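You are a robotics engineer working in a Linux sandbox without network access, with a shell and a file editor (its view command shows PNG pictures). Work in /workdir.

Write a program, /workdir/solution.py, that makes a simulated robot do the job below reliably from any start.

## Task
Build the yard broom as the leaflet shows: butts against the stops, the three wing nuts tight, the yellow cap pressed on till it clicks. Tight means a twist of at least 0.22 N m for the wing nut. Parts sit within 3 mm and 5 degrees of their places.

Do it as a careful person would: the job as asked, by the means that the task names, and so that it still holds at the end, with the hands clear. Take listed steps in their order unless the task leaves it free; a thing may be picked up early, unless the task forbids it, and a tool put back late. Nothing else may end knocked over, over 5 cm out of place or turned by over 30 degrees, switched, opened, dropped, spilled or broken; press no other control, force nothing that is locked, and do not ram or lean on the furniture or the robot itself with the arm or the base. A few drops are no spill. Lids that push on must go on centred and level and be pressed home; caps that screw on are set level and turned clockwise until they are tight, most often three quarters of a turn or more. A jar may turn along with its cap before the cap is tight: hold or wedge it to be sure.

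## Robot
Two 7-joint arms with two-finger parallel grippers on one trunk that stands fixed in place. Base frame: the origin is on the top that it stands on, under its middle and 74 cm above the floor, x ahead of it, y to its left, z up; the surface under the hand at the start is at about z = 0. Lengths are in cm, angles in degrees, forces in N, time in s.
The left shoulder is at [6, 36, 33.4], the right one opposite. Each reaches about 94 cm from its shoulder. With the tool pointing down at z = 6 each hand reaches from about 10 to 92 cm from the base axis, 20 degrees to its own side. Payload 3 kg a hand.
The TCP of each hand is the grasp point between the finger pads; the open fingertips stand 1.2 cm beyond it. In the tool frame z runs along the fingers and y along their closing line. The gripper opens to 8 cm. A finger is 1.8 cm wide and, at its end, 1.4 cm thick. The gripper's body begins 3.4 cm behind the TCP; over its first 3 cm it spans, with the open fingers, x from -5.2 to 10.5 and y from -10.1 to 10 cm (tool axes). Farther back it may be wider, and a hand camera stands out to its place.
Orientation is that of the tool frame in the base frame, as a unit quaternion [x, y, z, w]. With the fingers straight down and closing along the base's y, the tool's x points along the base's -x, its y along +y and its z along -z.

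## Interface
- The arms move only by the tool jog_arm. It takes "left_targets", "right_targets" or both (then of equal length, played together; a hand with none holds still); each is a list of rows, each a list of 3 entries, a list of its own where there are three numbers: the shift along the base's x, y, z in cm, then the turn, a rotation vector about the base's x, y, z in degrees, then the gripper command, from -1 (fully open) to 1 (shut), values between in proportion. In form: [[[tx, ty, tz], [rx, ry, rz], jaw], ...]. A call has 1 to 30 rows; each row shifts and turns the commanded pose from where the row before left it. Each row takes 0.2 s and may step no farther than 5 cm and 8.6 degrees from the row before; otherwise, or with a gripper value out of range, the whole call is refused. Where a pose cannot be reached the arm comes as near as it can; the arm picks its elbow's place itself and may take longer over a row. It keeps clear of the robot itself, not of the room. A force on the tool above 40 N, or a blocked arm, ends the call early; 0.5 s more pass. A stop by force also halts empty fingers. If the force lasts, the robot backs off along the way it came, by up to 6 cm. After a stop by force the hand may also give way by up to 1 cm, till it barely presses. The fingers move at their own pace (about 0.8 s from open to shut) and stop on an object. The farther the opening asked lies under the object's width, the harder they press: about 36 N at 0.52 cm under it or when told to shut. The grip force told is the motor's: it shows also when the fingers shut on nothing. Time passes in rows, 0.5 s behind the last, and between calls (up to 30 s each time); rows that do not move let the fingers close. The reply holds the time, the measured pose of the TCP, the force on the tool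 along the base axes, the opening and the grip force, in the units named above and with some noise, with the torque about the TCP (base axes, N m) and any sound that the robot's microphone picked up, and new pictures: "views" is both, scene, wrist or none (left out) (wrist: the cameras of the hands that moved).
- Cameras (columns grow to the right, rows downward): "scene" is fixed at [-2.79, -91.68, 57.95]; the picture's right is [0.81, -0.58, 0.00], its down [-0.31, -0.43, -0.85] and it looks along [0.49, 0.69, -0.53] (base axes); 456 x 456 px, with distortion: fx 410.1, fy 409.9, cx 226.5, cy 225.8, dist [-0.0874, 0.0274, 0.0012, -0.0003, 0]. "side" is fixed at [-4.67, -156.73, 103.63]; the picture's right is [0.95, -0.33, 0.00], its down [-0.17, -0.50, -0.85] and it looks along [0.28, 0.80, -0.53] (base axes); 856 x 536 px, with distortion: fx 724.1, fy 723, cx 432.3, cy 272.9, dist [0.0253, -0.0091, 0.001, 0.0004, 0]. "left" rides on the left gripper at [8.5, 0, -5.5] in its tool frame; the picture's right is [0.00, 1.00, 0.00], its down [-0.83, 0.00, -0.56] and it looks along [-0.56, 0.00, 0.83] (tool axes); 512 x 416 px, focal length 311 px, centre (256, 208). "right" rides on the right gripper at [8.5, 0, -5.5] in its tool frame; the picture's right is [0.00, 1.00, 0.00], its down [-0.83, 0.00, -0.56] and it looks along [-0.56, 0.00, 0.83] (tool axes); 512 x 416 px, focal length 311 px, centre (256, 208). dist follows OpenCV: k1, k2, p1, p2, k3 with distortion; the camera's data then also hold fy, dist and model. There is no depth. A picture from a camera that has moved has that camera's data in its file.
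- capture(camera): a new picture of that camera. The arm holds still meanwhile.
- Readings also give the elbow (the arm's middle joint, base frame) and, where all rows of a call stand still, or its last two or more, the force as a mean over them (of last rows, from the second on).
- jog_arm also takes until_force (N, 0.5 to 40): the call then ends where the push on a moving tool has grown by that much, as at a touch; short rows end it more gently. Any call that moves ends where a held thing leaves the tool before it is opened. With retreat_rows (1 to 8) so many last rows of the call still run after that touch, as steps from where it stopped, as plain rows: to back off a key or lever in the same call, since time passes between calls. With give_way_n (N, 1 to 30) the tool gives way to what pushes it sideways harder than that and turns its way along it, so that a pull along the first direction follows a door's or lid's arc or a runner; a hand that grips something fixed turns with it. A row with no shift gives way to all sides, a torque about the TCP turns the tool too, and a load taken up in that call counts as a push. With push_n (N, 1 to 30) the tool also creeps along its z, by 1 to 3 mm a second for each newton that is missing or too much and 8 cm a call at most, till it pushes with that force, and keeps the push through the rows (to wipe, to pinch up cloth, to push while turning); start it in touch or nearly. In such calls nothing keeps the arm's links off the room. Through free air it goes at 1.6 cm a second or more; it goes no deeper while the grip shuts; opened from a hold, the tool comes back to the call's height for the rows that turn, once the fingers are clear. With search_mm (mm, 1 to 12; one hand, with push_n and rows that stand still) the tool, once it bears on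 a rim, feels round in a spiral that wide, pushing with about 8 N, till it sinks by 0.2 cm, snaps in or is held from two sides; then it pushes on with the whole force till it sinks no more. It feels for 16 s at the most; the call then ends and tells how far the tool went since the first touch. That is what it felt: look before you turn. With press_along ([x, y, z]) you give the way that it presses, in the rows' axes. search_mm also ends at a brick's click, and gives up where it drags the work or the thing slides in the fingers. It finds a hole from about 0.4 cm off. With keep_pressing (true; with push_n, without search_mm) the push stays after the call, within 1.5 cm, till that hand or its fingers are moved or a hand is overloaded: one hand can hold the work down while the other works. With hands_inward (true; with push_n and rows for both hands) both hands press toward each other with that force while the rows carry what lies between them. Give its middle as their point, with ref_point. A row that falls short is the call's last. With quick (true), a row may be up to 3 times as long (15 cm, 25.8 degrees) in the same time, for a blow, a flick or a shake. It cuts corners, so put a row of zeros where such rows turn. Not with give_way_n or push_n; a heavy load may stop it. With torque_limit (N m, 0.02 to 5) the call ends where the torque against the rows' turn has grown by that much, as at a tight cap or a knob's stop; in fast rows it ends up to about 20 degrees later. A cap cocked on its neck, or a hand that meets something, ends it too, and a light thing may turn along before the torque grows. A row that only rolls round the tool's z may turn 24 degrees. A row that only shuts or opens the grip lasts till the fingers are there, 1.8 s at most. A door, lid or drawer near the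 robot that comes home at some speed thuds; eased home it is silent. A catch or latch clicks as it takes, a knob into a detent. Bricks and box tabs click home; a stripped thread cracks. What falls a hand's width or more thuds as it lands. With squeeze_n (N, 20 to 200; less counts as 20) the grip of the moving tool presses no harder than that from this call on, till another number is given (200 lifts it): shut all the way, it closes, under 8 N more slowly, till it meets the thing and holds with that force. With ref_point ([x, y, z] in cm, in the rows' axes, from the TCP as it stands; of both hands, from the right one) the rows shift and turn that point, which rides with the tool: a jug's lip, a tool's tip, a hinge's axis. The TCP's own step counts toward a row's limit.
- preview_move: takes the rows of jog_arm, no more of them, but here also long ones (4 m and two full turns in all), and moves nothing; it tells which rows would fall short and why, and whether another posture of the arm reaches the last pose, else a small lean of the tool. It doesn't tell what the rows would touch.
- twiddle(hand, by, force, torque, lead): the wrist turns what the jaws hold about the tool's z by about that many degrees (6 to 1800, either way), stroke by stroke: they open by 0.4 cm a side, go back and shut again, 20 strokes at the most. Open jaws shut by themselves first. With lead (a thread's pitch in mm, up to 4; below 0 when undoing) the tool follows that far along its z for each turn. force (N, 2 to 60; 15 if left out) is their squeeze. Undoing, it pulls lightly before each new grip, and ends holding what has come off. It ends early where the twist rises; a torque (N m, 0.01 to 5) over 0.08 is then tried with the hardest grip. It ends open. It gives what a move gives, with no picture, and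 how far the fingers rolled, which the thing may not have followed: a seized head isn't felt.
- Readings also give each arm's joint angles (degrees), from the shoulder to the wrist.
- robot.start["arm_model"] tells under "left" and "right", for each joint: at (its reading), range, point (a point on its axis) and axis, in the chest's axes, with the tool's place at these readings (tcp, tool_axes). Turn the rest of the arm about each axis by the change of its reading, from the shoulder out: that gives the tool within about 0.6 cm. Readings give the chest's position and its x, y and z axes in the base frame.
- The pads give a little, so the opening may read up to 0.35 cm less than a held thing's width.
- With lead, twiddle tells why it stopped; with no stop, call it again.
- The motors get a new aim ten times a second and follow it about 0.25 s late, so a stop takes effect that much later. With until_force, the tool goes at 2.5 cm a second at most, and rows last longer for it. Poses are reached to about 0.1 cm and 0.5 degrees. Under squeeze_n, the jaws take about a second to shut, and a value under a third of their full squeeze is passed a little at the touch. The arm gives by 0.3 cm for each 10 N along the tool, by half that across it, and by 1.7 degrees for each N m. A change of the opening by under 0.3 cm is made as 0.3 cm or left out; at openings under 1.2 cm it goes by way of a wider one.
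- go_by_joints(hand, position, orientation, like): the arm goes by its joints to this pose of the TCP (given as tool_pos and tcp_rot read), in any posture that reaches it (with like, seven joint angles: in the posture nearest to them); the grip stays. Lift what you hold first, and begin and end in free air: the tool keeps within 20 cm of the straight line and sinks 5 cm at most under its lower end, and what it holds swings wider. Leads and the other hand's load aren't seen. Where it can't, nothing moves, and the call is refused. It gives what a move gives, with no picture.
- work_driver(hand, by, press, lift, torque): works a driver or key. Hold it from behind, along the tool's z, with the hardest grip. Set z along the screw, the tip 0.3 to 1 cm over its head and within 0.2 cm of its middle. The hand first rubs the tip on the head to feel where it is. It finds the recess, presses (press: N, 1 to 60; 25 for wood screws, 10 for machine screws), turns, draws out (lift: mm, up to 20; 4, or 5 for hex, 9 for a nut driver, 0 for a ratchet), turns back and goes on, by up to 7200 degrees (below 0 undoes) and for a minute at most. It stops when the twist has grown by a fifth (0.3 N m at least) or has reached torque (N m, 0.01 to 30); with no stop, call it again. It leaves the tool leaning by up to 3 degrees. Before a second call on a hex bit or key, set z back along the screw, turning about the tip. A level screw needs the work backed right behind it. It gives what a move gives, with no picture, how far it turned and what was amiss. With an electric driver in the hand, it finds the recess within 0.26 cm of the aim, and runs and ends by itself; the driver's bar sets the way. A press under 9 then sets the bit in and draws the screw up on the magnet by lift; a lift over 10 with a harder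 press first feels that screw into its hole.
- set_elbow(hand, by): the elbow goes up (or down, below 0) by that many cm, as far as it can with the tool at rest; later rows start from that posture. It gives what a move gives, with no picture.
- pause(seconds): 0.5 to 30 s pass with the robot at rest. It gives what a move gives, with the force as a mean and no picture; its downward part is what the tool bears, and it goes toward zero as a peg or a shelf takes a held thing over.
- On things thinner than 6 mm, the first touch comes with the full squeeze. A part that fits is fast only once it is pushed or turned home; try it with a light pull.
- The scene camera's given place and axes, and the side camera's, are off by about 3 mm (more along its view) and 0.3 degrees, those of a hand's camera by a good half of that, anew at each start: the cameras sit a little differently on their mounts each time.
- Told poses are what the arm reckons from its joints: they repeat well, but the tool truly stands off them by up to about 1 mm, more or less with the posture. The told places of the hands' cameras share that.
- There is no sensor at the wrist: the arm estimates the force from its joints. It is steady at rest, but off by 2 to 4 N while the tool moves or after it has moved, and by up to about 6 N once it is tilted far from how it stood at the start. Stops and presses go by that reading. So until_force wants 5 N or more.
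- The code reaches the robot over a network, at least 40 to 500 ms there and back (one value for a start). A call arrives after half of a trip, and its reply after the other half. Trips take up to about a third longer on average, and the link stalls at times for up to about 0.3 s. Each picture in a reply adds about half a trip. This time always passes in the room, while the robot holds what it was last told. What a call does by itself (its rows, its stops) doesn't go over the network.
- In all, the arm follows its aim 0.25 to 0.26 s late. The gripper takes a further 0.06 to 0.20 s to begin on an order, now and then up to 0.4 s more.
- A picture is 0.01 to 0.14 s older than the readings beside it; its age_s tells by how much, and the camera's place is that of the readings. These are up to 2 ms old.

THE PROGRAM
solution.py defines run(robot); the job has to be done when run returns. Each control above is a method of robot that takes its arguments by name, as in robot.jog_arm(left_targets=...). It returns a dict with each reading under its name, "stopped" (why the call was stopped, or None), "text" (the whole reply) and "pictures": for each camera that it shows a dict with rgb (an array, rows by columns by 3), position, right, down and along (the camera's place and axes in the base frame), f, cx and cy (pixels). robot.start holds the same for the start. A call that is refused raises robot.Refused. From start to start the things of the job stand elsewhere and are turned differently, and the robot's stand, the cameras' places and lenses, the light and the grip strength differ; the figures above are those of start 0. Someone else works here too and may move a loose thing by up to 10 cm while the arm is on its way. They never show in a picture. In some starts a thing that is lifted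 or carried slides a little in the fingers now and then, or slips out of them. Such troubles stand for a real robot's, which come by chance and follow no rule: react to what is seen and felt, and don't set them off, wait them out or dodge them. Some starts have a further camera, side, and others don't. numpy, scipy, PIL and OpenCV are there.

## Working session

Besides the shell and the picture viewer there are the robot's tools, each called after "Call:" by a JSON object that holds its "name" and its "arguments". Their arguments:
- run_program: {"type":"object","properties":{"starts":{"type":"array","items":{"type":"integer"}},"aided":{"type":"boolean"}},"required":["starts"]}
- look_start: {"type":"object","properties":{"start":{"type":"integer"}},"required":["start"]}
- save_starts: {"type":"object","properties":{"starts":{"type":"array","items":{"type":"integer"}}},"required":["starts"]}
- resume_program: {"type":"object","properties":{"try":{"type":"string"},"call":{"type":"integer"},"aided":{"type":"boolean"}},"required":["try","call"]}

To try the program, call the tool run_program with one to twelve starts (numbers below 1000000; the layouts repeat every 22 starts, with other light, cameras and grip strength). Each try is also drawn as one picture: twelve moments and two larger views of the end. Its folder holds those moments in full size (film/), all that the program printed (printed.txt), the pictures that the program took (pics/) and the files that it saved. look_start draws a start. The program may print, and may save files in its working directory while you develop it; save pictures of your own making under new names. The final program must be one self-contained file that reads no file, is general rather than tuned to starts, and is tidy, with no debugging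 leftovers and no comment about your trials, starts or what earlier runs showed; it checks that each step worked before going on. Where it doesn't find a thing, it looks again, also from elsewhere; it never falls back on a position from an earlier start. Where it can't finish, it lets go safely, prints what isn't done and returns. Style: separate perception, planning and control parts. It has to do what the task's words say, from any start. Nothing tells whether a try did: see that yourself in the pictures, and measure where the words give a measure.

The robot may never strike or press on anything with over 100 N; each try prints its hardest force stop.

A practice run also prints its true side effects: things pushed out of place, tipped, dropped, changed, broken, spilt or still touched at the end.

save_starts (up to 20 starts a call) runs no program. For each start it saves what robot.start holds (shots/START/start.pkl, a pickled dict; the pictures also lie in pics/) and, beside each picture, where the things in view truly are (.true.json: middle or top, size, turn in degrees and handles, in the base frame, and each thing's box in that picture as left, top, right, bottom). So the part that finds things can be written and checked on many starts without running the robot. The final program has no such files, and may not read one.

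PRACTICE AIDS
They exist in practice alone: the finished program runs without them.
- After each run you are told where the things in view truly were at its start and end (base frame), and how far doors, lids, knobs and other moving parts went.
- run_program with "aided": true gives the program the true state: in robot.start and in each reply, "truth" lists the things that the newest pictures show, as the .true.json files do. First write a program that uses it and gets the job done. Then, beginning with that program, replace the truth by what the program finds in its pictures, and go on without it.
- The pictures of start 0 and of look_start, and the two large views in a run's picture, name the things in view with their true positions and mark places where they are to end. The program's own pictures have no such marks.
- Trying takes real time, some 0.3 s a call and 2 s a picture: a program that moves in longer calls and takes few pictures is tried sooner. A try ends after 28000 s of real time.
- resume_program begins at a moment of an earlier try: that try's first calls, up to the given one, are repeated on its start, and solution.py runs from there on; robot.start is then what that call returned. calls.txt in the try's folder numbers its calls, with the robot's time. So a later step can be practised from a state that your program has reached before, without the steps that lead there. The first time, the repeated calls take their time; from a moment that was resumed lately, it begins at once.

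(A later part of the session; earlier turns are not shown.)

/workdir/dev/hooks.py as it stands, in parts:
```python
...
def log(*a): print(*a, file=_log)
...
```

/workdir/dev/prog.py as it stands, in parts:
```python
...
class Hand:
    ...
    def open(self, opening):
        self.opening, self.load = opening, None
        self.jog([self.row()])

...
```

Call:
{"name": "run_program", "arguments": {"starts": [22,23,24,25,26,27,28,29,30,31,32,33]}}

```text
start 22: the program ran to its end; ended at 966 s after 456 calls; force stops 0; side effects: none; picture: runs/036_start22/film.png
truly, at the start (base frame, cm): grooved broom shell middle [31.6, 7.3, 2.4], turned 165.0 degrees; broom bundle middle [18.3, -41.6, 1.2], turned -89.0 degrees; broom bundle middle [25.6, -41.7, 1.2], turned -86.0 degrees; broom bundle middle [31.6, -39.5, 1.2], turned -90.0 degrees; broom bundle middle [36.2, -40.4, 1.2], turned -90.0 degrees; broom bundle middle [41.2, -41.0, 1.2], turned -90.0 degrees; broom bundle middle [46.0, -41.0, 1.2], turned -90.0 degrees; broom bundle middle [50.8, -41.0, 1.2], turned -90.0 degrees; broom bundle middle [56.5, -34.4, 1.2], turned -90.0 degrees; broom handle middle [38.5, -13.5, 1.2], turned -180.0 degrees; handle grip middle [45.6, -19.1, 5.5], turned -115.0 degrees; clamp bar middle [57.2, 4.3, 2.2], turned 3.0 degrees; broom head cover middle [64.5, 36.4, 1.1], turned 19.0 degrees; washer middle [51.0, 15.5, 1.8], turned 93.0 degrees; washer middle [51.3, 10.5, 1.8], turned 93.0 degrees; washer middle [51.6, 5.5, 1.8], turned 93.0 degrees
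truly, at the end (base frame, cm): grooved broom shell middle [34.6, 1.7, 2.4], turned -59.0 degrees; broom bundle middle [18.3, -41.6, 1.2], turned -89.0 degrees; broom bundle middle [34.8, -31.7, 1.2], turned 47.0 degrees; broom bundle middle [28.9, 19.5, 1.5], turned 120.0 degrees; broom bundle middle [31.9, 20.8, 1.5], turned 138.0 degrees; broom bundle middle [34.2, 22.3, 1.5], turned 122.0 degrees; broom bundle middle [26.5, 18.1, 1.5], turned -176.0 degrees; broom bundle middle [24.2, 16.2, 1.5], turned 30.0 degrees; broom bundle middle [56.7, -34.3, 1.2], turned -90.0 degrees; broom handle middle [38.5, -13.5, 1.2], turned -180.0 degrees; handle grip middle [48.6, 25.2, 1.5], turned 120.0 degrees; clamp bar middle [57.2, 4.3, 2.2], turned 3.0 degrees; broom head cover middle [64.5, 36.4, 1.1], turned 19.0 degrees; washer middle [51.0, 15.5, 1.8], turned 93.0 degrees; washer middle [51.3, 10.5, 1.8], turned 93.0 degrees; washer middle [51.6, 5.5, 1.8], turned 93.0 degrees
FAILED ution.py", line 2488, in guarded
    try: job.work(**kw); print('done' if not job.undone() else 'paused')
         ~~~~~~~~^^^^^^
  File "solution.py", line 2400, in work
    raise Trouble(str(trouble))
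<run_path>.Trouble: the bundle cannot be moved

start 23: the program ran to its end; ended at 1179 s after 760 calls; force stops 0; side effects: none; picture: runs/036_start23/film.png
truly, at the start (base frame, cm): grooved broom shell middle [31.4, 47.1, 2.4], turned 158.0 degrees; broom bundle middle [12.4, -1.6, 1.2], turned -107.0 degrees; broom bundle middle [24.5, -5.4, 1.2], turned -91.0 degrees; broom bundle middle [31.6, -1.0, 1.2], turned -90.0 degrees; broom bundle middle [36.4, -1.0, 1.2], turned -90.0 degrees; broom bundle middle [41.2, -1.0, 1.2], turned -90.0 degrees; broom bundle middle [46.0, -1.0, 1.2], turned -90.0 degrees; broom bundle middle [50.8, -1.0, 1.2], turned -90.0 degrees; broom bundle middle [60.0, -0.6, 1.2], turned -94.0 degrees; broom handle middle [37.0, 28.1, 1.2], turned 179.0 degrees; handle grip middle [16.5, 24.3, 5.5], turned -122.0 degrees; clamp bar middle [53.9, 45.3, 2.2], turned -1.0 degrees; broom head cover middle [55.1, 74.4, 1.1], turned -68.0 degrees; washer middle [48.6, 57.0, 1.8], turned 89.0 degrees; washer middle [48.5, 52.0, 1.8], turned 89.0 degrees; washer middle [48.4, 47.0, 1.8], turned 89.0 degrees
truly, at the end (base frame, cm): grooved broom shell middle [41.5, 15.2, 2.4], turned 87.0 degrees; broom bundle middle [48.2, -3.1, 1.5], turned -87.0 degrees; broom bundle middle [36.6, -2.5, 1.5], turned -97.0 degrees; broom bundle middle [30.8, -2.0, 1.5], turned -102.0 degrees; broom bundle middle [33.6, -2.7, 1.5], turned -98.0 degrees; broom bundle middle [51.1, -2.8, 1.5], turned -86.0 degrees; broom bundle middle [42.4, -2.8, 1.5], turned -93.0 degrees; broom bundle middle [39.5, -2.7, 1.5], turned -95.0 degrees; broom bundle middle [45.3, -2.9, 1.5], turned -91.0 degrees; broom handle middle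 [42.3, 32.9, 1.6], turned -86.0 degrees; handle grip middle [30.0, 65.9, 1.5], turned 165.0 degrees; clamp bar middle [41.4, 11.3, 2.5], turned -93.0 degrees; broom head cover middle [41.5, 15.2, 3.8], turned 87.0 degrees; washer middle [41.8, 19.4, 3.4], turned -34.0 degrees; washer middle [30.8, 11.8, 3.4], turned -33.0 degrees; washer middle [51.9, 10.8, 3.4], turned -33.0 degrees
paused
paused
FAILED olution.py", line 2488, in guarded
    try: job.work(**kw); print('done' if not job.undone() else 'paused')
         ~~~~~~~~^^^^^^
  File "solution.py", line 2400, in work
    raise Trouble(str(trouble))
<run_path>.Trouble: the grip cannot be moved

start 24: the program ran to its end; ended at 1535 s after 1123 calls; force stops 0; side effects: none; picture: runs/036_start24/film.png
truly, at the start (base frame, cm): grooved broom shell middle [31.6, 27.9, 2.4], turned -100.0 degrees; broom bundle middle [15.1, -12.5, 1.2], turned -68.0 degrees; broom bundle middle [26.8, -21.0, 1.2], turned -90.0 degrees; broom bundle middle [31.6, -21.0, 1.2], turned -90.0 degrees; broom bundle middle [36.4, -21.0, 1.2], turned -90.0 degrees; broom bundle middle [41.2, -21.0, 1.2], turned -90.0 degrees; broom bundle middle [46.0, -21.0, 1.2], turned -90.0 degrees; broom bundle middle [50.7, -21.6, 1.2], turned -91.0 degrees; broom bundle middle [60.5, -16.3, 1.2], turned -85.0 degrees; broom handle middle [28.5, 13.3, 1.2], turned 179.0 degrees; handle grip middle [69.3, -12.2, 5.5], turned 17.0 degrees; clamp bar middle [55.8, 28.2, 2.2], turned 2.0 degrees; broom head cover middle [62.8, 56.3, 1.1], turned 98.0 degrees; washer middle [49.8, 39.6, 1.8], turned 92.0 degrees; washer middle [50.0, 34.6, 1.8], turned 92.0 degrees; washer middle [50.1, 29.6, 1.8], turned 92.0 degrees
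truly, at the end (base frame, cm): grooved broom shell middle [41.2, 7.0, 2.4], turned 95.0 degrees; broom bundle middle [43.9, -10.6, 1.5], turned 5.0 degrees; broom bundle middle [32.4, -10.9, 1.5], turned -26.0 degrees; broom bundle middle [35.4, -11.1, 1.5], turned -24.0 degrees; broom bundle middle [49.6, -9.8, 1.5], turned -12.0 degrees; broom bundle middle [38.1, -11.1, 1.5], turned -168.0 degrees; broom bundle middle [46.8, -10.3, 1.5], turned -24.0 degrees; broom bundle middle [52.5, -9.3, 1.5], turned -13.0 degrees; broom bundle middle [41.0, -10.9, 1.5], turned 3.0 degrees; broom handle middle [39.8, 24.5, 1.4], turned -86.0 degrees; handle grip middle [12.2, -4.6, 1.5], turned -155.0 degrees; clamp bar middle [41.5, 3.1, 2.6], turned -85.0 degrees; broom head cover middle [41.1, 6.9, 3.9], turned 95.0 degrees; washer middle [52.1, 4.0, 3.4], turned -25.0 degrees; washer middle [30.9, 2.2, 3.4], turned -176.0 degrees; washer middle [31.3, 0.2, 3.4], turned -172.0 degrees
FAILED ution.py", line 2488, in guarded
    try: job.work(**kw); print('done' if not job.undone() else 'paused')
         ~~~~~~~~^^^^^^
  File "solution.py", line 2400, in work
    raise Trouble(str(trouble))
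<run_path>.Trouble: the washer cannot be moved

start 25: the program ran to its end; ended at 1110 s after 717 calls; force stops 1, the hardest at 40 N; side effects: none; picture: runs/036_start25/film.png
truly, at the start (base frame, cm): grooved broom shell middle [26.3, 39.4, 2.4], turned -166.0 degrees; broom bundle middle [16.8, -5.7, 1.2], turned -91.0 degrees; broom bundle middle [25.8, -10.7, 1.2], turned -92.0 degrees; broom bundle middle [31.6, -11.0, 1.2], turned -90.0 degrees; broom bundle middle [36.4, -11.0, 1.2], turned -90.0 degrees; broom bundle middle [41.2, -11.0, 1.2], turned -90.0 degrees; broom bundle middle [46.0, -11.0, 1.2], turned -90.0 degrees; broom bundle middle [50.8, -11.0, 1.2], turned -90.0 degrees; broom bundle middle [56.5, -11.6, 1.2], turned -94.0 degrees; broom handle middle [27.1, 18.2, 1.2], turned 180.0 degrees; handle grip middle [63.1, -1.9, 5.5], turned -137.0 degrees; clamp bar middle [52.8, 38.0, 2.2], turned 8.0 degrees; broom head cover middle [55.4, 66.3, 1.1], turned 121.0 degrees; washer middle [45.7, 48.6, 1.8], turned 98.0 degrees; washer middle [46.4, 43.6, 1.8], turned 98.0 degrees; washer middle [47.1, 38.7, 1.8], turned 98.0 degrees
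truly, at the end (base frame, cm): grooved broom shell middle [41.0, 15.3, 2.4], turned 92.0 degrees; broom bundle middle [49.0, -2.3, 1.5], turned -36.0 degrees; broom bundle middle [51.8, -1.8, 1.5], turned -28.0 degrees; broom bundle middle [31.5, -2.4, 1.5], turned -133.0 degrees; broom bundle middle [34.4, -2.5, 1.5], turned -4.0 degrees; broom bundle middle [37.1, -2.8, 1.5], turned -107.0 degrees; broom bundle middle [42.9, -2.8, 1.5], turned -67.0 degrees; broom bundle middle [40.1, -2.8, 1.5], turned -83.0 degrees; broom bundle middle [46.1, -2.6, 1.5], turned -46.0 degrees; broom handle middle [40.6, 32.9, 1.6], turned -85.0 degrees; handle grip middle [40.4, 41.9, 1.6], turned 1.0 degrees; clamp bar middle [41.2, 11.3, 2.5], turned 92.0 degrees; broom head cover middle [41.0, 15.3, 3.8], turned 92.0 degrees; washer middle [40.9, 19.5, 3.4], turned -111.0 degrees; washer middle [51.7, 11.7, 3.4], turned -28.0 degrees; washer middle [30.5, 11.0, 3.4], turned -178.0 degrees
paused
paused
FAILED solution.py", line 2488, in guarded
    try: job.work(**kw); print('done' if not job.undone() else 'paused')
         ~~~~~~~~^^^^^^
  File "solution.py", line 2400, in work
    raise Trouble(str(trouble))
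<run_path>.Trouble: the cap cannot be moved

start 26: the program ran to its end; ended at 2041 s after 1112 calls; force stops 6, the hardest at 50 N; side effects: none; picture: runs/036_start26/film.png
truly, at the start (base frame, cm): grooved broom shell middle [33.0, 30.1, 2.4], turned -90.0 degrees; broom bundle middle [14.6, -1.4, 1.2], turned -92.0 degrees; broom bundle middle [26.2, -12.0, 1.2], turned -88.0 degrees; broom bundle middle [31.6, -11.0, 1.2], turned -90.0 degrees; broom bundle middle [36.5, -13.2, 1.2], turned -90.0 degrees; broom bundle middle [41.2, -11.0, 1.2], turned -90.0 degrees; broom bundle middle [46.0, -11.0, 1.2], turned -90.0 degrees; broom bundle middle [50.8, -11.0, 1.2], turned -90.0 degrees; broom bundle middle [58.7, -5.0, 1.2], turned -91.0 degrees; broom handle middle [36.3, 17.9, 1.2], turned 177.0 degrees; handle grip middle [33.2, 46.7, 5.5], turned 71.0 degrees; clamp bar middle [54.7, 35.4, 2.2], turned -1.0 degrees; broom head cover middle [47.8, 63.7, 1.1], turned -82.0 degrees; washer middle [49.2, 47.0, 1.8], turned 89.0 degrees; washer middle [49.1, 42.0, 1.8], turned 89.0 degrees; washer middle [49.1, 37.0, 1.8], turned 89.0 degrees
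truly, at the end (base frame, cm): grooved broom shell middle [39.7, 3.5, 3.0], turned 74.0 degrees; broom bundle middle [44.5, -15.7, 1.8], turned 72.0 degrees; broom bundle middle [41.6, -15.4, 1.8], turned 74.0 degrees; broom bundle middle [25.0, -10.2, 1.8], turned 70.0 degrees; broom bundle middle [27.8, -11.5, 1.8], turned 71.0 degrees; broom bundle middle [30.5, -12.5, 1.8], turned 71.0 degrees; broom bundle middle [33.4, -13.3, 1.8], turned 72.0 degrees; broom bundle middle [36.1, -14.1, 1.8], turned 73.0 degrees; broom bundle middle [38.9, -14.8, 1.8], turned 72.0 degrees; broom handle middle [44.6, 20.5, 2.6], turned 74.0 degrees; handle grip middle [47.1, 29.2, 2.7], turned -18.0 degrees; clamp bar middle [38.5, -0.3, 3.1], turned -106.0 degrees; broom head cover middle [39.6, 3.5, 4.4], turned 74.0 degrees; washer middle [40.9, 7.5, 4.1], turned -125.0 degrees; washer middle [48.8, -3.1, 3.9], turned -47.0 degrees; washer middle [28.4, 2.6, 3.9], turned -46.0 degrees
paused
paused
FAILED solution.py", line 2488, in guarded
    try: job.work(**kw); print('done' if not job.undone() else 'paused')
         ~~~~~~~~^^^^^^
  File "solution.py", line 2400, in work
    raise Trouble(str(trouble))
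<run_path>.Trouble: the cap cannot be moved

start 27: the program ran to its end; ended at 1734 s after 1223 calls; force stops 4, the hardest at 53 N; side effects: yb cap is still touched; yb upper is still touched; picture: runs/036_start27/film.png
truly, at the start (base frame, cm): grooved broom shell middle [30.6, 25.3, 2.4], turned 1.0 degrees; broom bundle middle [14.4, -11.8, 1.2], turned -76.0 degrees; broom bundle middle [25.9, -21.0, 1.2], turned -88.0 degrees; broom bundle middle [31.6, -21.0, 1.2], turned -90.0 degrees; broom bundle middle [36.4, -21.0, 1.2], turned -90.0 degrees; broom bundle middle [41.2, -21.0, 1.2], turned -90.0 degrees; broom bundle middle [46.0, -21.0, 1.2], turned -90.0 degrees; broom bundle middle [50.8, -21.0, 1.2], turned -90.0 degrees; broom bundle middle [59.3, -21.8, 1.2], turned -96.0 degrees; broom handle middle [38.5, 6.5, 1.2], turned -180.0 degrees; handle grip middle [43.4, 24.6, 5.5], turned -104.0 degrees; clamp bar middle [57.2, 23.1, 2.2], turned 0.0 degrees; broom head cover middle [46.5, 49.2, 1.1], turned 105.0 degrees; washer middle [51.5, 34.5, 1.8], turned 90.0 degrees; washer middle [51.5, 29.5, 1.8], turned 90.0 degrees; washer middle [51.6, 24.5, 1.8], turned 90.0 degrees
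truly, at the end (base frame, cm): grooved broom shell middle [24.2, 4.8, 2.4], turned 52.0 degrees; broom bundle middle [19.0, -13.8, 1.5], turned -141.0 degrees; broom bundle middle [5.4, -3.2, 1.5], turned -70.0 degrees; broom bundle middle [7.6, -5.0, 1.5], turned -145.0 degrees; broom bundle middle [9.7, -7.0, 1.5], turned -157.0 degrees; broom bundle middle [12.0, -8.9, 1.5], turned -152.0 degrees; broom bundle middle [14.3, -10.6, 1.5], turned -148.0 degrees; broom bundle middle [16.9, -12.0, 1.5], turned -133.0 degrees; broom bundle middle [21.1, -15.5, 1.5], turned -145.0 degrees; broom handle middle [35.0, 18.8, 1.6], turned -132.0 degrees; handle grip middle [40.5, 25.9, 1.6], turned 142.0 degrees; clamp bar middle [21.8, 1.6, 2.6], turned 52.0 degrees; broom head cover middle [24.3, 4.8, 3.8], turned 52.0 degrees; washer middle [13.4, 8.2, 3.4], turned 141.0 degrees; washer middle [26.7, 8.2, 3.4], turned 33.0 degrees; washer middle [30.2, -4.7, 3.4], turned 140.0 degrees
paused
paused
FAILED 8, in guarded
    try: job.work(**kw); print('done' if not job.undone() else 'paused')
         ~~~~~~~~^^^^^^
  File "solution.py", line 2400, in work
    raise Trouble(str(trouble))
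<run_path>.Trouble: the cap is not in the fingers as it was taken

start 28: the program ran to its end; ended at 870 s after 540 calls; force stops 0; side effects: none; picture: runs/036_start28/film.png
truly, at the start (base frame, cm): grooved broom shell middle [25.6, 5.3, 2.4], turned -89.0 degrees; broom bundle middle [17.5, -38.0, 1.2], turned -85.0 degrees; broom bundle middle [25.5, -41.5, 1.2], turned -87.0 degrees; broom bundle middle [31.6, -41.0, 1.2], turned -90.0 degrees; broom bundle middle [36.4, -41.0, 1.2], turned -90.0 degrees; broom bundle middle [41.2, -41.0, 1.2], turned -90.0 degrees; broom bundle middle [46.0, -41.0, 1.2], turned -90.0 degrees; broom bundle middle [50.8, -41.0, 1.2], turned -90.0 degrees; broom bundle middle [60.8, -34.1, 1.2], turned -88.0 degrees; broom handle middle [33.6, -12.3, 1.2], turned -179.0 degrees; handle grip middle [27.8, -18.2, 5.5], turned -27.0 degrees; clamp bar middle [56.7, 7.6, 2.2], turned -12.0 degrees; broom head cover middle [54.7, 32.1, 1.1], turned -89.0 degrees; washer middle [53.7, 20.0, 1.8], turned 78.0 degrees; washer middle [52.6, 15.1, 1.8], turned 78.0 degrees; washer middle [51.6, 10.3, 1.8], turned 78.0 degrees
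truly, at the end (base frame, cm): grooved broom shell middle [34.2, 1.9, 2.4], turned -54.0 degrees; broom bundle middle [17.5, -38.0, 1.2], turned -85.0 degrees; broom bundle middle [15.6, 10.0, 1.5], turned 142.0 degrees; broom bundle middle [31.5, -41.1, 1.2], turned -90.0 degrees; broom bundle middle [31.9, 22.3, 1.5], turned 113.0 degrees; broom bundle middle [27.3, 19.3, 1.5], turned 32.0 degrees; broom bundle middle [24.3, 16.6, 2.2], turned -62.0 degrees; broom bundle middle [29.5, 20.6, 1.5], turned -160.0 degrees; broom bundle middle [17.8, 12.0, 1.5], turned 138.0 degrees; broom handle middle [33.6, -12.3, 1.2], turned -179.0 degrees; handle grip middle [42.3, 22.2, 1.5], turned -135.0 degrees; clamp bar middle [56.8, 7.6, 2.2], turned -12.0 degrees; broom head cover middle [54.7, 32.1, 1.1], turned -89.0 degrees; washer middle [53.8, 20.0, 1.8], turned 78.0 degrees; washer middle [52.7, 15.1, 1.8], turned 78.0 degrees; washer middle [51.6, 10.2, 1.8], turned 78.0 degrees
FAILED ution.py", line 2488, in guarded
    try: job.work(**kw); print('done' if not job.undone() else 'paused')
         ~~~~~~~~^^^^^^
  File "solution.py", line 2400, in work
    raise Trouble(str(trouble))
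<run_path>.Trouble: the bundle cannot be moved

start 29: the program ran to its end; ended at 746 s after 328 calls; force stops 1, the hardest at 40 N; side effects: none; picture: runs/036_start29/film.png
truly, at the start (base frame, cm): grooved broom shell middle [35.0, 16.7, 2.4], turned -179.0 degrees; broom bundle middle [18.4, -27.1, 1.2], turned -92.0 degrees; broom bundle middle [24.3, -29.0, 1.2], turned -88.0 degrees; broom bundle middle [31.6, -31.0, 1.2], turned -90.0 degrees; broom bundle middle [36.4, -31.0, 1.2], turned -90.0 degrees; broom bundle middle [41.2, -31.0, 1.2], turned -90.0 degrees; broom bundle middle [46.0, -31.0, 1.2], turned -90.0 degrees; broom bundle middle [50.8, -31.0, 1.2], turned -90.0 degrees; broom bundle middle [60.1, -34.1, 1.2], turned -85.0 degrees; broom handle middle [38.5, -3.5, 1.2], turned -180.0 degrees; handle grip middle [10.5, -11.5, 5.5], turned -150.0 degrees; clamp bar middle [55.0, 13.4, 2.2], turned -3.0 degrees; broom head cover middle [51.2, 42.5, 1.1], turned -87.0 degrees; washer middle [49.7, 20.2, 1.8], turned 87.0 degrees; washer middle [49.5, 15.2, 1.8], turned 87.0 degrees; hanging cap middle [43.0, -8.7, 1.4], turned -58.0 degrees
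truly, at the end (base frame, cm): grooved broom shell middle [32.0, -2.0, 2.4], turned -73.0 degrees; broom bundle middle [18.4, -27.1, 1.2], turned -92.0 degrees; broom bundle middle [24.3, -29.0, 1.2], turned -88.0 degrees; broom bundle middle [31.6, -31.0, 1.2], turned -90.0 degrees; broom bundle middle [36.6, 52.0, 1.2], turned -60.0 degrees; broom bundle middle [41.2, -31.0, 1.2], turned -90.0 degrees; broom bundle middle [46.1, -31.5, 1.3], turned -167.0 degrees; broom bundle middle [52.1, -29.5, 1.3], turned -90.0 degrees; broom bundle middle [60.0, -34.0, 1.2], turned -85.0 degrees; broom handle middle [69.9, 42.9, 1.2], turned 165.0 degrees; handle grip middle [70.2, -34.1, 1.5], turned 90.0 degrees; clamp bar middle [54.7, 13.2, 2.2], turned -3.0 degrees; broom head cover middle [51.2, 42.5, 1.1], turned -87.0 degrees; washer middle [49.1, 15.0, 1.8], turned 87.0 degrees; hanging cap middle [43.0, -8.7, 1.4], turned -58.0 degrees; wing nut middle [48.9, 10.5, 1.8], turned -3.0 degrees
FAILED ution.py", line 2488, in guarded
    try: job.work(**kw); print('done' if not job.undone() else 'paused')
         ~~~~~~~~^^^^^^
  File "solution.py", line 2400, in work
    raise Trouble(str(trouble))
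<run_path>.Trouble: the bundle cannot be moved

start 30: the program ran to its end; ended at 4321 s after 2096 calls; force stops 0; side effects: none; picture: runs/036_start30/film.png
truly, at the start (base frame, cm): grooved broom shell middle [31.3, 48.6, 2.4], turned 153.0 degrees; broom bundle middle [12.0, -2.8, 1.2], turned -99.0 degrees; broom bundle middle [19.3, -8.9, 1.2], turned -90.0 degrees; broom bundle middle [27.4, -14.1, 1.2], turned -92.0 degrees; broom bundle middle [34.5, -14.8, 1.2], turned -92.0 degrees; broom bundle middle [39.7, -11.8, 1.2], turned -90.0 degrees; broom bundle middle [46.0, -11.0, 1.2], turned -90.0 degrees; broom bundle middle [50.8, -12.1, 1.2], turned -90.0 degrees; broom bundle middle [58.3, -12.9, 1.2], turned -99.0 degrees; broom handle middle [37.6, 16.3, 1.2], turned 178.0 degrees; handle grip middle [30.7, 29.9, 5.5], turned -8.0 degrees; clamp bar middle [57.2, 35.0, 2.2], turned 1.0 degrees; broom head cover middle [65.3, 62.6, 1.1], turned -67.0 degrees; washer middle [51.4, 46.5, 1.8], turned 91.0 degrees; washer middle [51.5, 41.5, 1.8], turned 91.0 degrees; washer middle [51.6, 36.5, 1.8], turned 91.0 degrees
truly, at the end (base frame, cm): grooved broom shell middle [39.2, 17.1, 2.4], turned 90.0 degrees; broom bundle middle [49.2, -0.1, 1.5], turned -165.0 degrees; broom bundle middle [46.3, -0.4, 1.5], turned -105.0 degrees; broom bundle middle [28.9, -0.1, 1.5], turned -21.0 degrees; broom bundle middle [32.1, -0.5, 1.5], turned -58.0 degrees; broom bundle middle [34.8, -0.8, 1.5], turned -58.0 degrees; broom bundle middle [37.6, -0.7, 1.5], turned -162.0 degrees; broom bundle middle [40.5, -0.8, 1.5], turned -18.0 degrees; broom bundle middle [43.4, -0.6, 1.5], turned -22.0 degrees; broom handle middle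 [39.3, 34.7, 1.4], turned -90.0 degrees; handle grip middle [48.0, 70.8, 1.5], turned 90.0 degrees; clamp bar middle [39.2, 13.1, 2.6], turned 90.0 degrees; broom head cover middle [39.2, 17.1, 3.9], turned 90.0 degrees; washer middle [51.4, 46.5, 1.8], turned 91.0 degrees; washer middle [47.8, 16.0, 3.5], turned -2.0 degrees; washer middle [28.6, 13.1, 3.4], turned 179.0 degrees
FAILED tion.py", line 2488, in guarded
    try: job.work(**kw); print('done' if not job.undone() else 'paused')
         ~~~~~~~~^^^^^^
  File "solution.py", line 2400, in work
    raise Trouble(str(trouble))
<run_path>.Trouble: a washer is not to be found

start 31: the program ran to its end; ended at 1569 s after 874 calls; force stops 0; side effects: none; picture: runs/036_start31/film.png
truly, at the start (base frame, cm): grooved broom shell middle [31.0, 38.9, 2.4], turned 38.0 degrees; broom bundle middle [16.5, -9.1, 1.2], turned -73.0 degrees; broom bundle middle [26.8, -11.0, 1.2], turned -90.0 degrees; broom bundle middle [31.6, -11.0, 1.2], turned -90.0 degrees; broom bundle middle [36.4, -11.0, 1.2], turned -90.0 degrees; broom bundle middle [41.2, -11.0, 1.2], turned -90.0 degrees; broom bundle middle [46.0, -11.0, 1.2], turned -90.0 degrees; broom bundle middle [50.8, -11.0, 1.2], turned -90.0 degrees; broom bundle middle [60.3, -11.8, 1.2], turned -91.0 degrees; broom handle middle [34.4, 15.9, 1.2], turned -177.0 degrees; handle grip middle [58.3, 13.7, 5.5], turned -69.0 degrees; clamp bar middle [56.0, 33.9, 2.2], turned 4.0 degrees; broom head cover middle [46.2, 69.1, 1.1], turned 101.0 degrees; washer middle [49.7, 45.0, 1.8], turned 94.0 degrees; washer middle [50.0, 40.0, 1.8], turned 94.0 degrees; washer middle [50.3, 35.0, 1.8], turned 94.0 degrees
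truly, at the end (base frame, cm): grooved broom shell middle [34.0, 15.3, 2.4], turned 86.0 degrees; broom bundle middle [25.7, -1.6, 1.5], turned -25.0 degrees; broom bundle middle [40.2, -2.6, 1.5], turned -22.0 degrees; broom bundle middle [22.9, -1.1, 1.5], turned -19.0 degrees; broom bundle middle [37.2, -2.9, 1.5], turned -175.0 degrees; broom bundle middle [43.1, -2.5, 1.5], turned -103.0 degrees; broom bundle middle [34.4, -2.8, 1.5], turned -174.0 degrees; broom bundle middle [31.5, -2.4, 1.5], turned -10.0 degrees; broom bundle middle [28.6, -2.0, 1.5], turned -18.0 degrees; broom handle middle [35.2, 33.0, 1.4], turned -94.0 degrees; handle grip middle [49.7, 54.2, 1.5], turned 120.0 degrees; clamp bar middle [33.6, 11.5, 2.6], turned 86.0 degrees; broom head cover middle [33.9, 15.3, 3.9], turned 86.0 degrees; washer middle [44.3, 10.7, 3.6], turned -33.0 degrees; washer middle [23.2, 12.3, 3.4], turned 176.0 degrees; washer middle [44.3, 10.7, 3.4], turned 176.0 degrees
FAILED ution.py", line 2488, in guarded
    try: job.work(**kw); print('done' if not job.undone() else 'paused')
         ~~~~~~~~^^^^^^
  File "solution.py", line 2400, in work
    raise Trouble(str(trouble))
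<run_path>.Trouble: the washer cannot be moved

start 32: the program ran to its end; ended at 971 s after 719 calls; force stops 0; side effects: none; picture: runs/036_start32/film.png
truly, at the start (base frame, cm): grooved broom shell middle [25.0, 13.2, 2.4], turned 35.0 degrees; broom bundle middle [21.0, -30.9, 1.2], turned -93.0 degrees; broom bundle middle [26.8, -31.0, 1.2], turned -90.0 degrees; broom bundle middle [31.6, -31.0, 1.2], turned -90.0 degrees; broom bundle middle [36.4, -31.0, 1.2], turned -90.0 degrees; broom bundle middle [41.2, -31.0, 1.2], turned -90.0 degrees; broom bundle middle [46.0, -31.0, 1.2], turned -90.0 degrees; broom bundle middle [50.8, -31.0, 1.2], turned -90.0 degrees; broom bundle middle [55.6, -31.0, 1.2], turned -90.0 degrees; broom handle middle [39.8, -4.3, 1.2], turned 179.0 degrees; handle grip middle [61.0, -29.3, 5.5], turned 21.0 degrees; clamp bar middle [47.6, 13.9, 2.2], turned 1.0 degrees; broom head cover middle [60.0, 44.3, 1.1], turned 24.0 degrees; washer middle [41.7, 25.2, 1.8], turned 91.0 degrees; washer middle [41.8, 20.2, 1.8], turned 91.0 degrees; washer middle [41.9, 15.2, 1.8], turned 91.0 degrees
truly, at the end (base frame, cm): grooved broom shell middle [40.0, -16.2, 2.4], turned 134.0 degrees; broom bundle middle [59.5, -21.7, 1.5], turned -30.0 degrees; broom bundle middle [49.1, -32.3, 1.5], turned -65.0 degrees; broom bundle middle [51.7, -30.7, 1.5], turned 42.0 degrees; broom bundle middle [55.5, -26.0, 1.5], turned -40.0 degrees; broom bundle middle [47.1, -34.0, 1.5], turned -72.0 degrees; broom bundle middle [57.4, -24.2, 1.5], turned -37.0 degrees; broom bundle middle [54.0, -29.1, 1.5], turned -136.0 degrees; broom bundle middle [44.8, -35.8, 1.5], turned -60.0 degrees; broom handle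 middle [74.2, 41.3, 1.2], turned 89.0 degrees; handle grip middle [30.7, 26.9, 1.5], turned 59.0 degrees; clamp bar middle [47.6, 13.9, 2.2], turned 1.0 degrees; broom head cover middle [60.0, 44.3, 1.1], turned 24.0 degrees; washer middle [41.7, 25.2, 1.8], turned 91.0 degrees; washer middle [41.8, 20.2, 1.8], turned 91.0 degrees; washer middle [41.9, 15.2, 1.8], turned 91.0 degrees
FAILED ution.py", line 2488, in guarded
    try: job.work(**kw); print('done' if not job.undone() else 'paused')
         ~~~~~~~~^^^^^^
  File "solution.py", line 2400, in work
    raise Trouble(str(trouble))
<run_path>.Trouble: the bundle cannot be moved

start 33: the program ran to its end; ended at 1414 s after 969 calls; force stops 1, the hardest at 56 N; side effects: none; picture: runs/036_start33/film.png
truly, at the start (base frame, cm): grooved broom shell middle [31.4, 9.6, 2.4], turned -10.0 degrees; broom bundle middle [18.3, -32.7, 1.2], turned -83.0 degrees; broom bundle middle [25.4, -41.6, 1.2], turned -90.0 degrees; broom bundle middle [31.2, -40.9, 1.2], turned -92.0 degrees; broom bundle middle [36.4, -41.0, 1.2], turned -90.0 degrees; broom bundle middle [41.2, -41.0, 1.2], turned -90.0 degrees; broom bundle middle [46.0, -41.0, 1.2], turned -90.0 degrees; broom bundle middle [50.8, -41.0, 1.2], turned -90.0 degrees; broom bundle middle [58.1, -36.3, 1.2], turned -85.0 degrees; broom handle middle [40.7, -13.4, 1.2], turned 176.0 degrees; handle grip middle [15.8, -10.4, 5.5], turned -12.0 degrees; clamp bar middle [51.5, 7.6, 2.2], turned 4.0 degrees; broom head cover middle [66.3, 37.5, 1.1], turned 172.0 degrees; washer middle [45.2, 18.7, 1.8], turned 94.0 degrees; washer middle [45.5, 13.7, 1.8], turned 94.0 degrees; washer middle [45.8, 8.8, 1.8], turned 94.0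 degrees
truly, at the end (base frame, cm): grooved broom shell middle [30.5, -0.7, 2.4], turned -65.0 degrees; broom bundle middle [16.9, 12.3, 1.5], turned 130.0 degrees; broom bundle middle [14.2, 10.7, 1.5], turned 47.0 degrees; broom bundle middle [19.3, 13.7, 1.5], turned 28.0 degrees; broom bundle middle [29.9, 18.4, 1.5], turned -169.0 degrees; broom bundle middle [27.2, 17.4, 1.5], turned -162.0 degrees; broom bundle middle [21.9, 15.0, 1.5], turned -164.0 degrees; broom bundle middle [32.6, 19.2, 1.5], turned 73.0 degrees; broom bundle middle [24.5, 16.2, 1.5], turned -161.0 degrees; broom handle middle [38.1, -16.6, 1.6], turned 105.0 degrees; handle grip middle [42.0, -24.8, 1.6], turned 25.0 degrees; clamp bar middle [29.0, 2.9, 2.5], turned -66.0 degrees; broom head cover middle [30.5, -0.6, 3.8], turned -66.0 degrees; washer middle [32.2, -4.5, 3.4], turned -13.0 degrees; washer middle [19.2, -1.5, 3.4], turned 85.0 degrees; washer middle [38.5, 7.4, 3.4], turned 84.0 degrees
paused
paused
FAILED solution.py", line 2488, in guarded
    try: job.work(**kw); print('done' if not job.undone() else 'paused')
         ~~~~~~~~^^^^^^
  File "solution.py", line 2400, in work
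    raise Trouble(str(trouble))
<run_path>.Trouble: the cap cannot be moved
```

```bash
cd /workdir; cat > dev/tr.py <<'E'
import sys,re,glob
run=sys.argv[1]
for d in sorted(glob.glob(f'/workdir/runs/{run}_start*'),key=lambda d:int(d.split('start')[1])):
    if len(sys.argv)>2 and d.split('start')[1] not in sys.argv[2:]: continue
    out=[];n=0;last=None;nx='';carries=0
    for i,l in enumerate(open(d+'/log.txt'),1):
        m=re.match(r'  #(\d+)',l)
        if m: n=m[1]
        if l.startswith('NEXT'): carries+=1
        if 'held thing left' in l and m: out.append(f'DROP@{i}'); last=None
        if l.startswith('TROUBLE'):
            t=l[8:].strip().replace('the ','').replace('is not in fingers as it was taken','NOTINHAND').replace('cannot be moved','STUCK').replace('hand has no clear way','NOWAY').replace('arm was held up: ','HELD ')[:34]
            if 'HELD stopped in row' in t: t=t.split('HELD')[0]+('drop' if 'held thing' in l else 'FORCE')
            if t==last: out[-1]+='+'
            else: out.append(f'{i}:{t}')
            last=t
    print(d.split('start')[1],f'({carries})',' | '.join(out))
E
python3 dev/tr.py 036
```

```text
22 (14) 190:wing nut is not where it was | 470:right NOWAY+ | 620:left NOWAY | 650:bundle STUCK++++++
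23 (28) 475:right NOWAY+ | 934:fingers met something over handle++ | 1072:grip STUCK+++++++++
24 (26) 200:grip is not where it was | DROP@490 | 491:left drop | 806:handle is not where it was+ | DROP@975 | 976:left drop | 1140:washer is not where it was | 1401:washer STUCK+++++++++
25 (25) 962:cap STUCK+++++++++
26 (40) 731:fingers missed wing nut | 772:fingers met something over wing nu+++++++ | 1164:fingers missed handle | DROP@1281 | 1282:left drop | 1445:cap NOTINHAND++++ | 1740:left FORCE+++ | 1837:cap STUCK
27 (30) 279:right NOWAY | 1000:handle is not where it was | 1278:cap NOTINHAND | 1296:left FORCE+++ | 1419:cover is not where it was | 1509:cap NOTINHAND+++
28 (14) 340:left NOWAY | 433:a bundle does not lie in its groov | 469:bundle NOTINHAND | 560:bundle is not where it was | 593:left FORCE++ | 810:bundle STUCK+++++++++
29 (13) 266:right NOWAY | DROP@286 | 287:right drop | 322:right NOWAY | DROP@417 | 418:left drop | 487:fingers missed bundle | 541:bundle STUCK++++
30 (21) 209:fingers met something over wing nu | DROP@569 | 570:left drop | DROP@714 | 715:left drop | 883:a washer is not to be found++++++++
31 (21) 779:washer does not lie on its stud | 957:a washer is not to be found+ | 1192:washer STUCK+++++++
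32 (28) DROP@222 | 223:left drop | DROP@318 | 319:right drop | 612:bundle is not where it was | 692:bundle NOTINHAND | 723:bundle is not where it was | 768:bundle NOTINHAND | 799:bundle is not where it was | DROP@844 | 845:right drop | 936:a bundle does not lie in its groov | 1062:bundle STUCK+++++++++
33 (24) 188:handle is not where it was | 216:left FORCE+ | 502:bundle NOTINHAND | 1294:cap NOTINHAND | 1323:right FORCE | 1357:cap STUCK+++++++
```

```bash
cd /workdir && wc -l src/*.py && ls dev
```

```text
    89 src/p00_head.py
   206 src/p10_shapes.py
   236 src/p20_view.py
   284 src/p30_find.py
   838 src/p40_plan.py
   136 src/p50_control.py
   257 src/p60_handle.py
   360 src/p70_job.py
  2406 total
__pycache__
ba.py
ba2.py
ba3.py
ba4.py
ba5.py
ba_shell.py
corr0.pkl
e1.py
e2.py
e3.py
e4.py
e5.py
e6.py
e7.py
e8.py
e9.py
ed.py
explib.py
full.py
hooks.py
last.py
lg.sh
mosaic.py
prog.py
show.py
stock.py
t.py
tl.py
tr.py
vis.py
x1.py
x2.py
```

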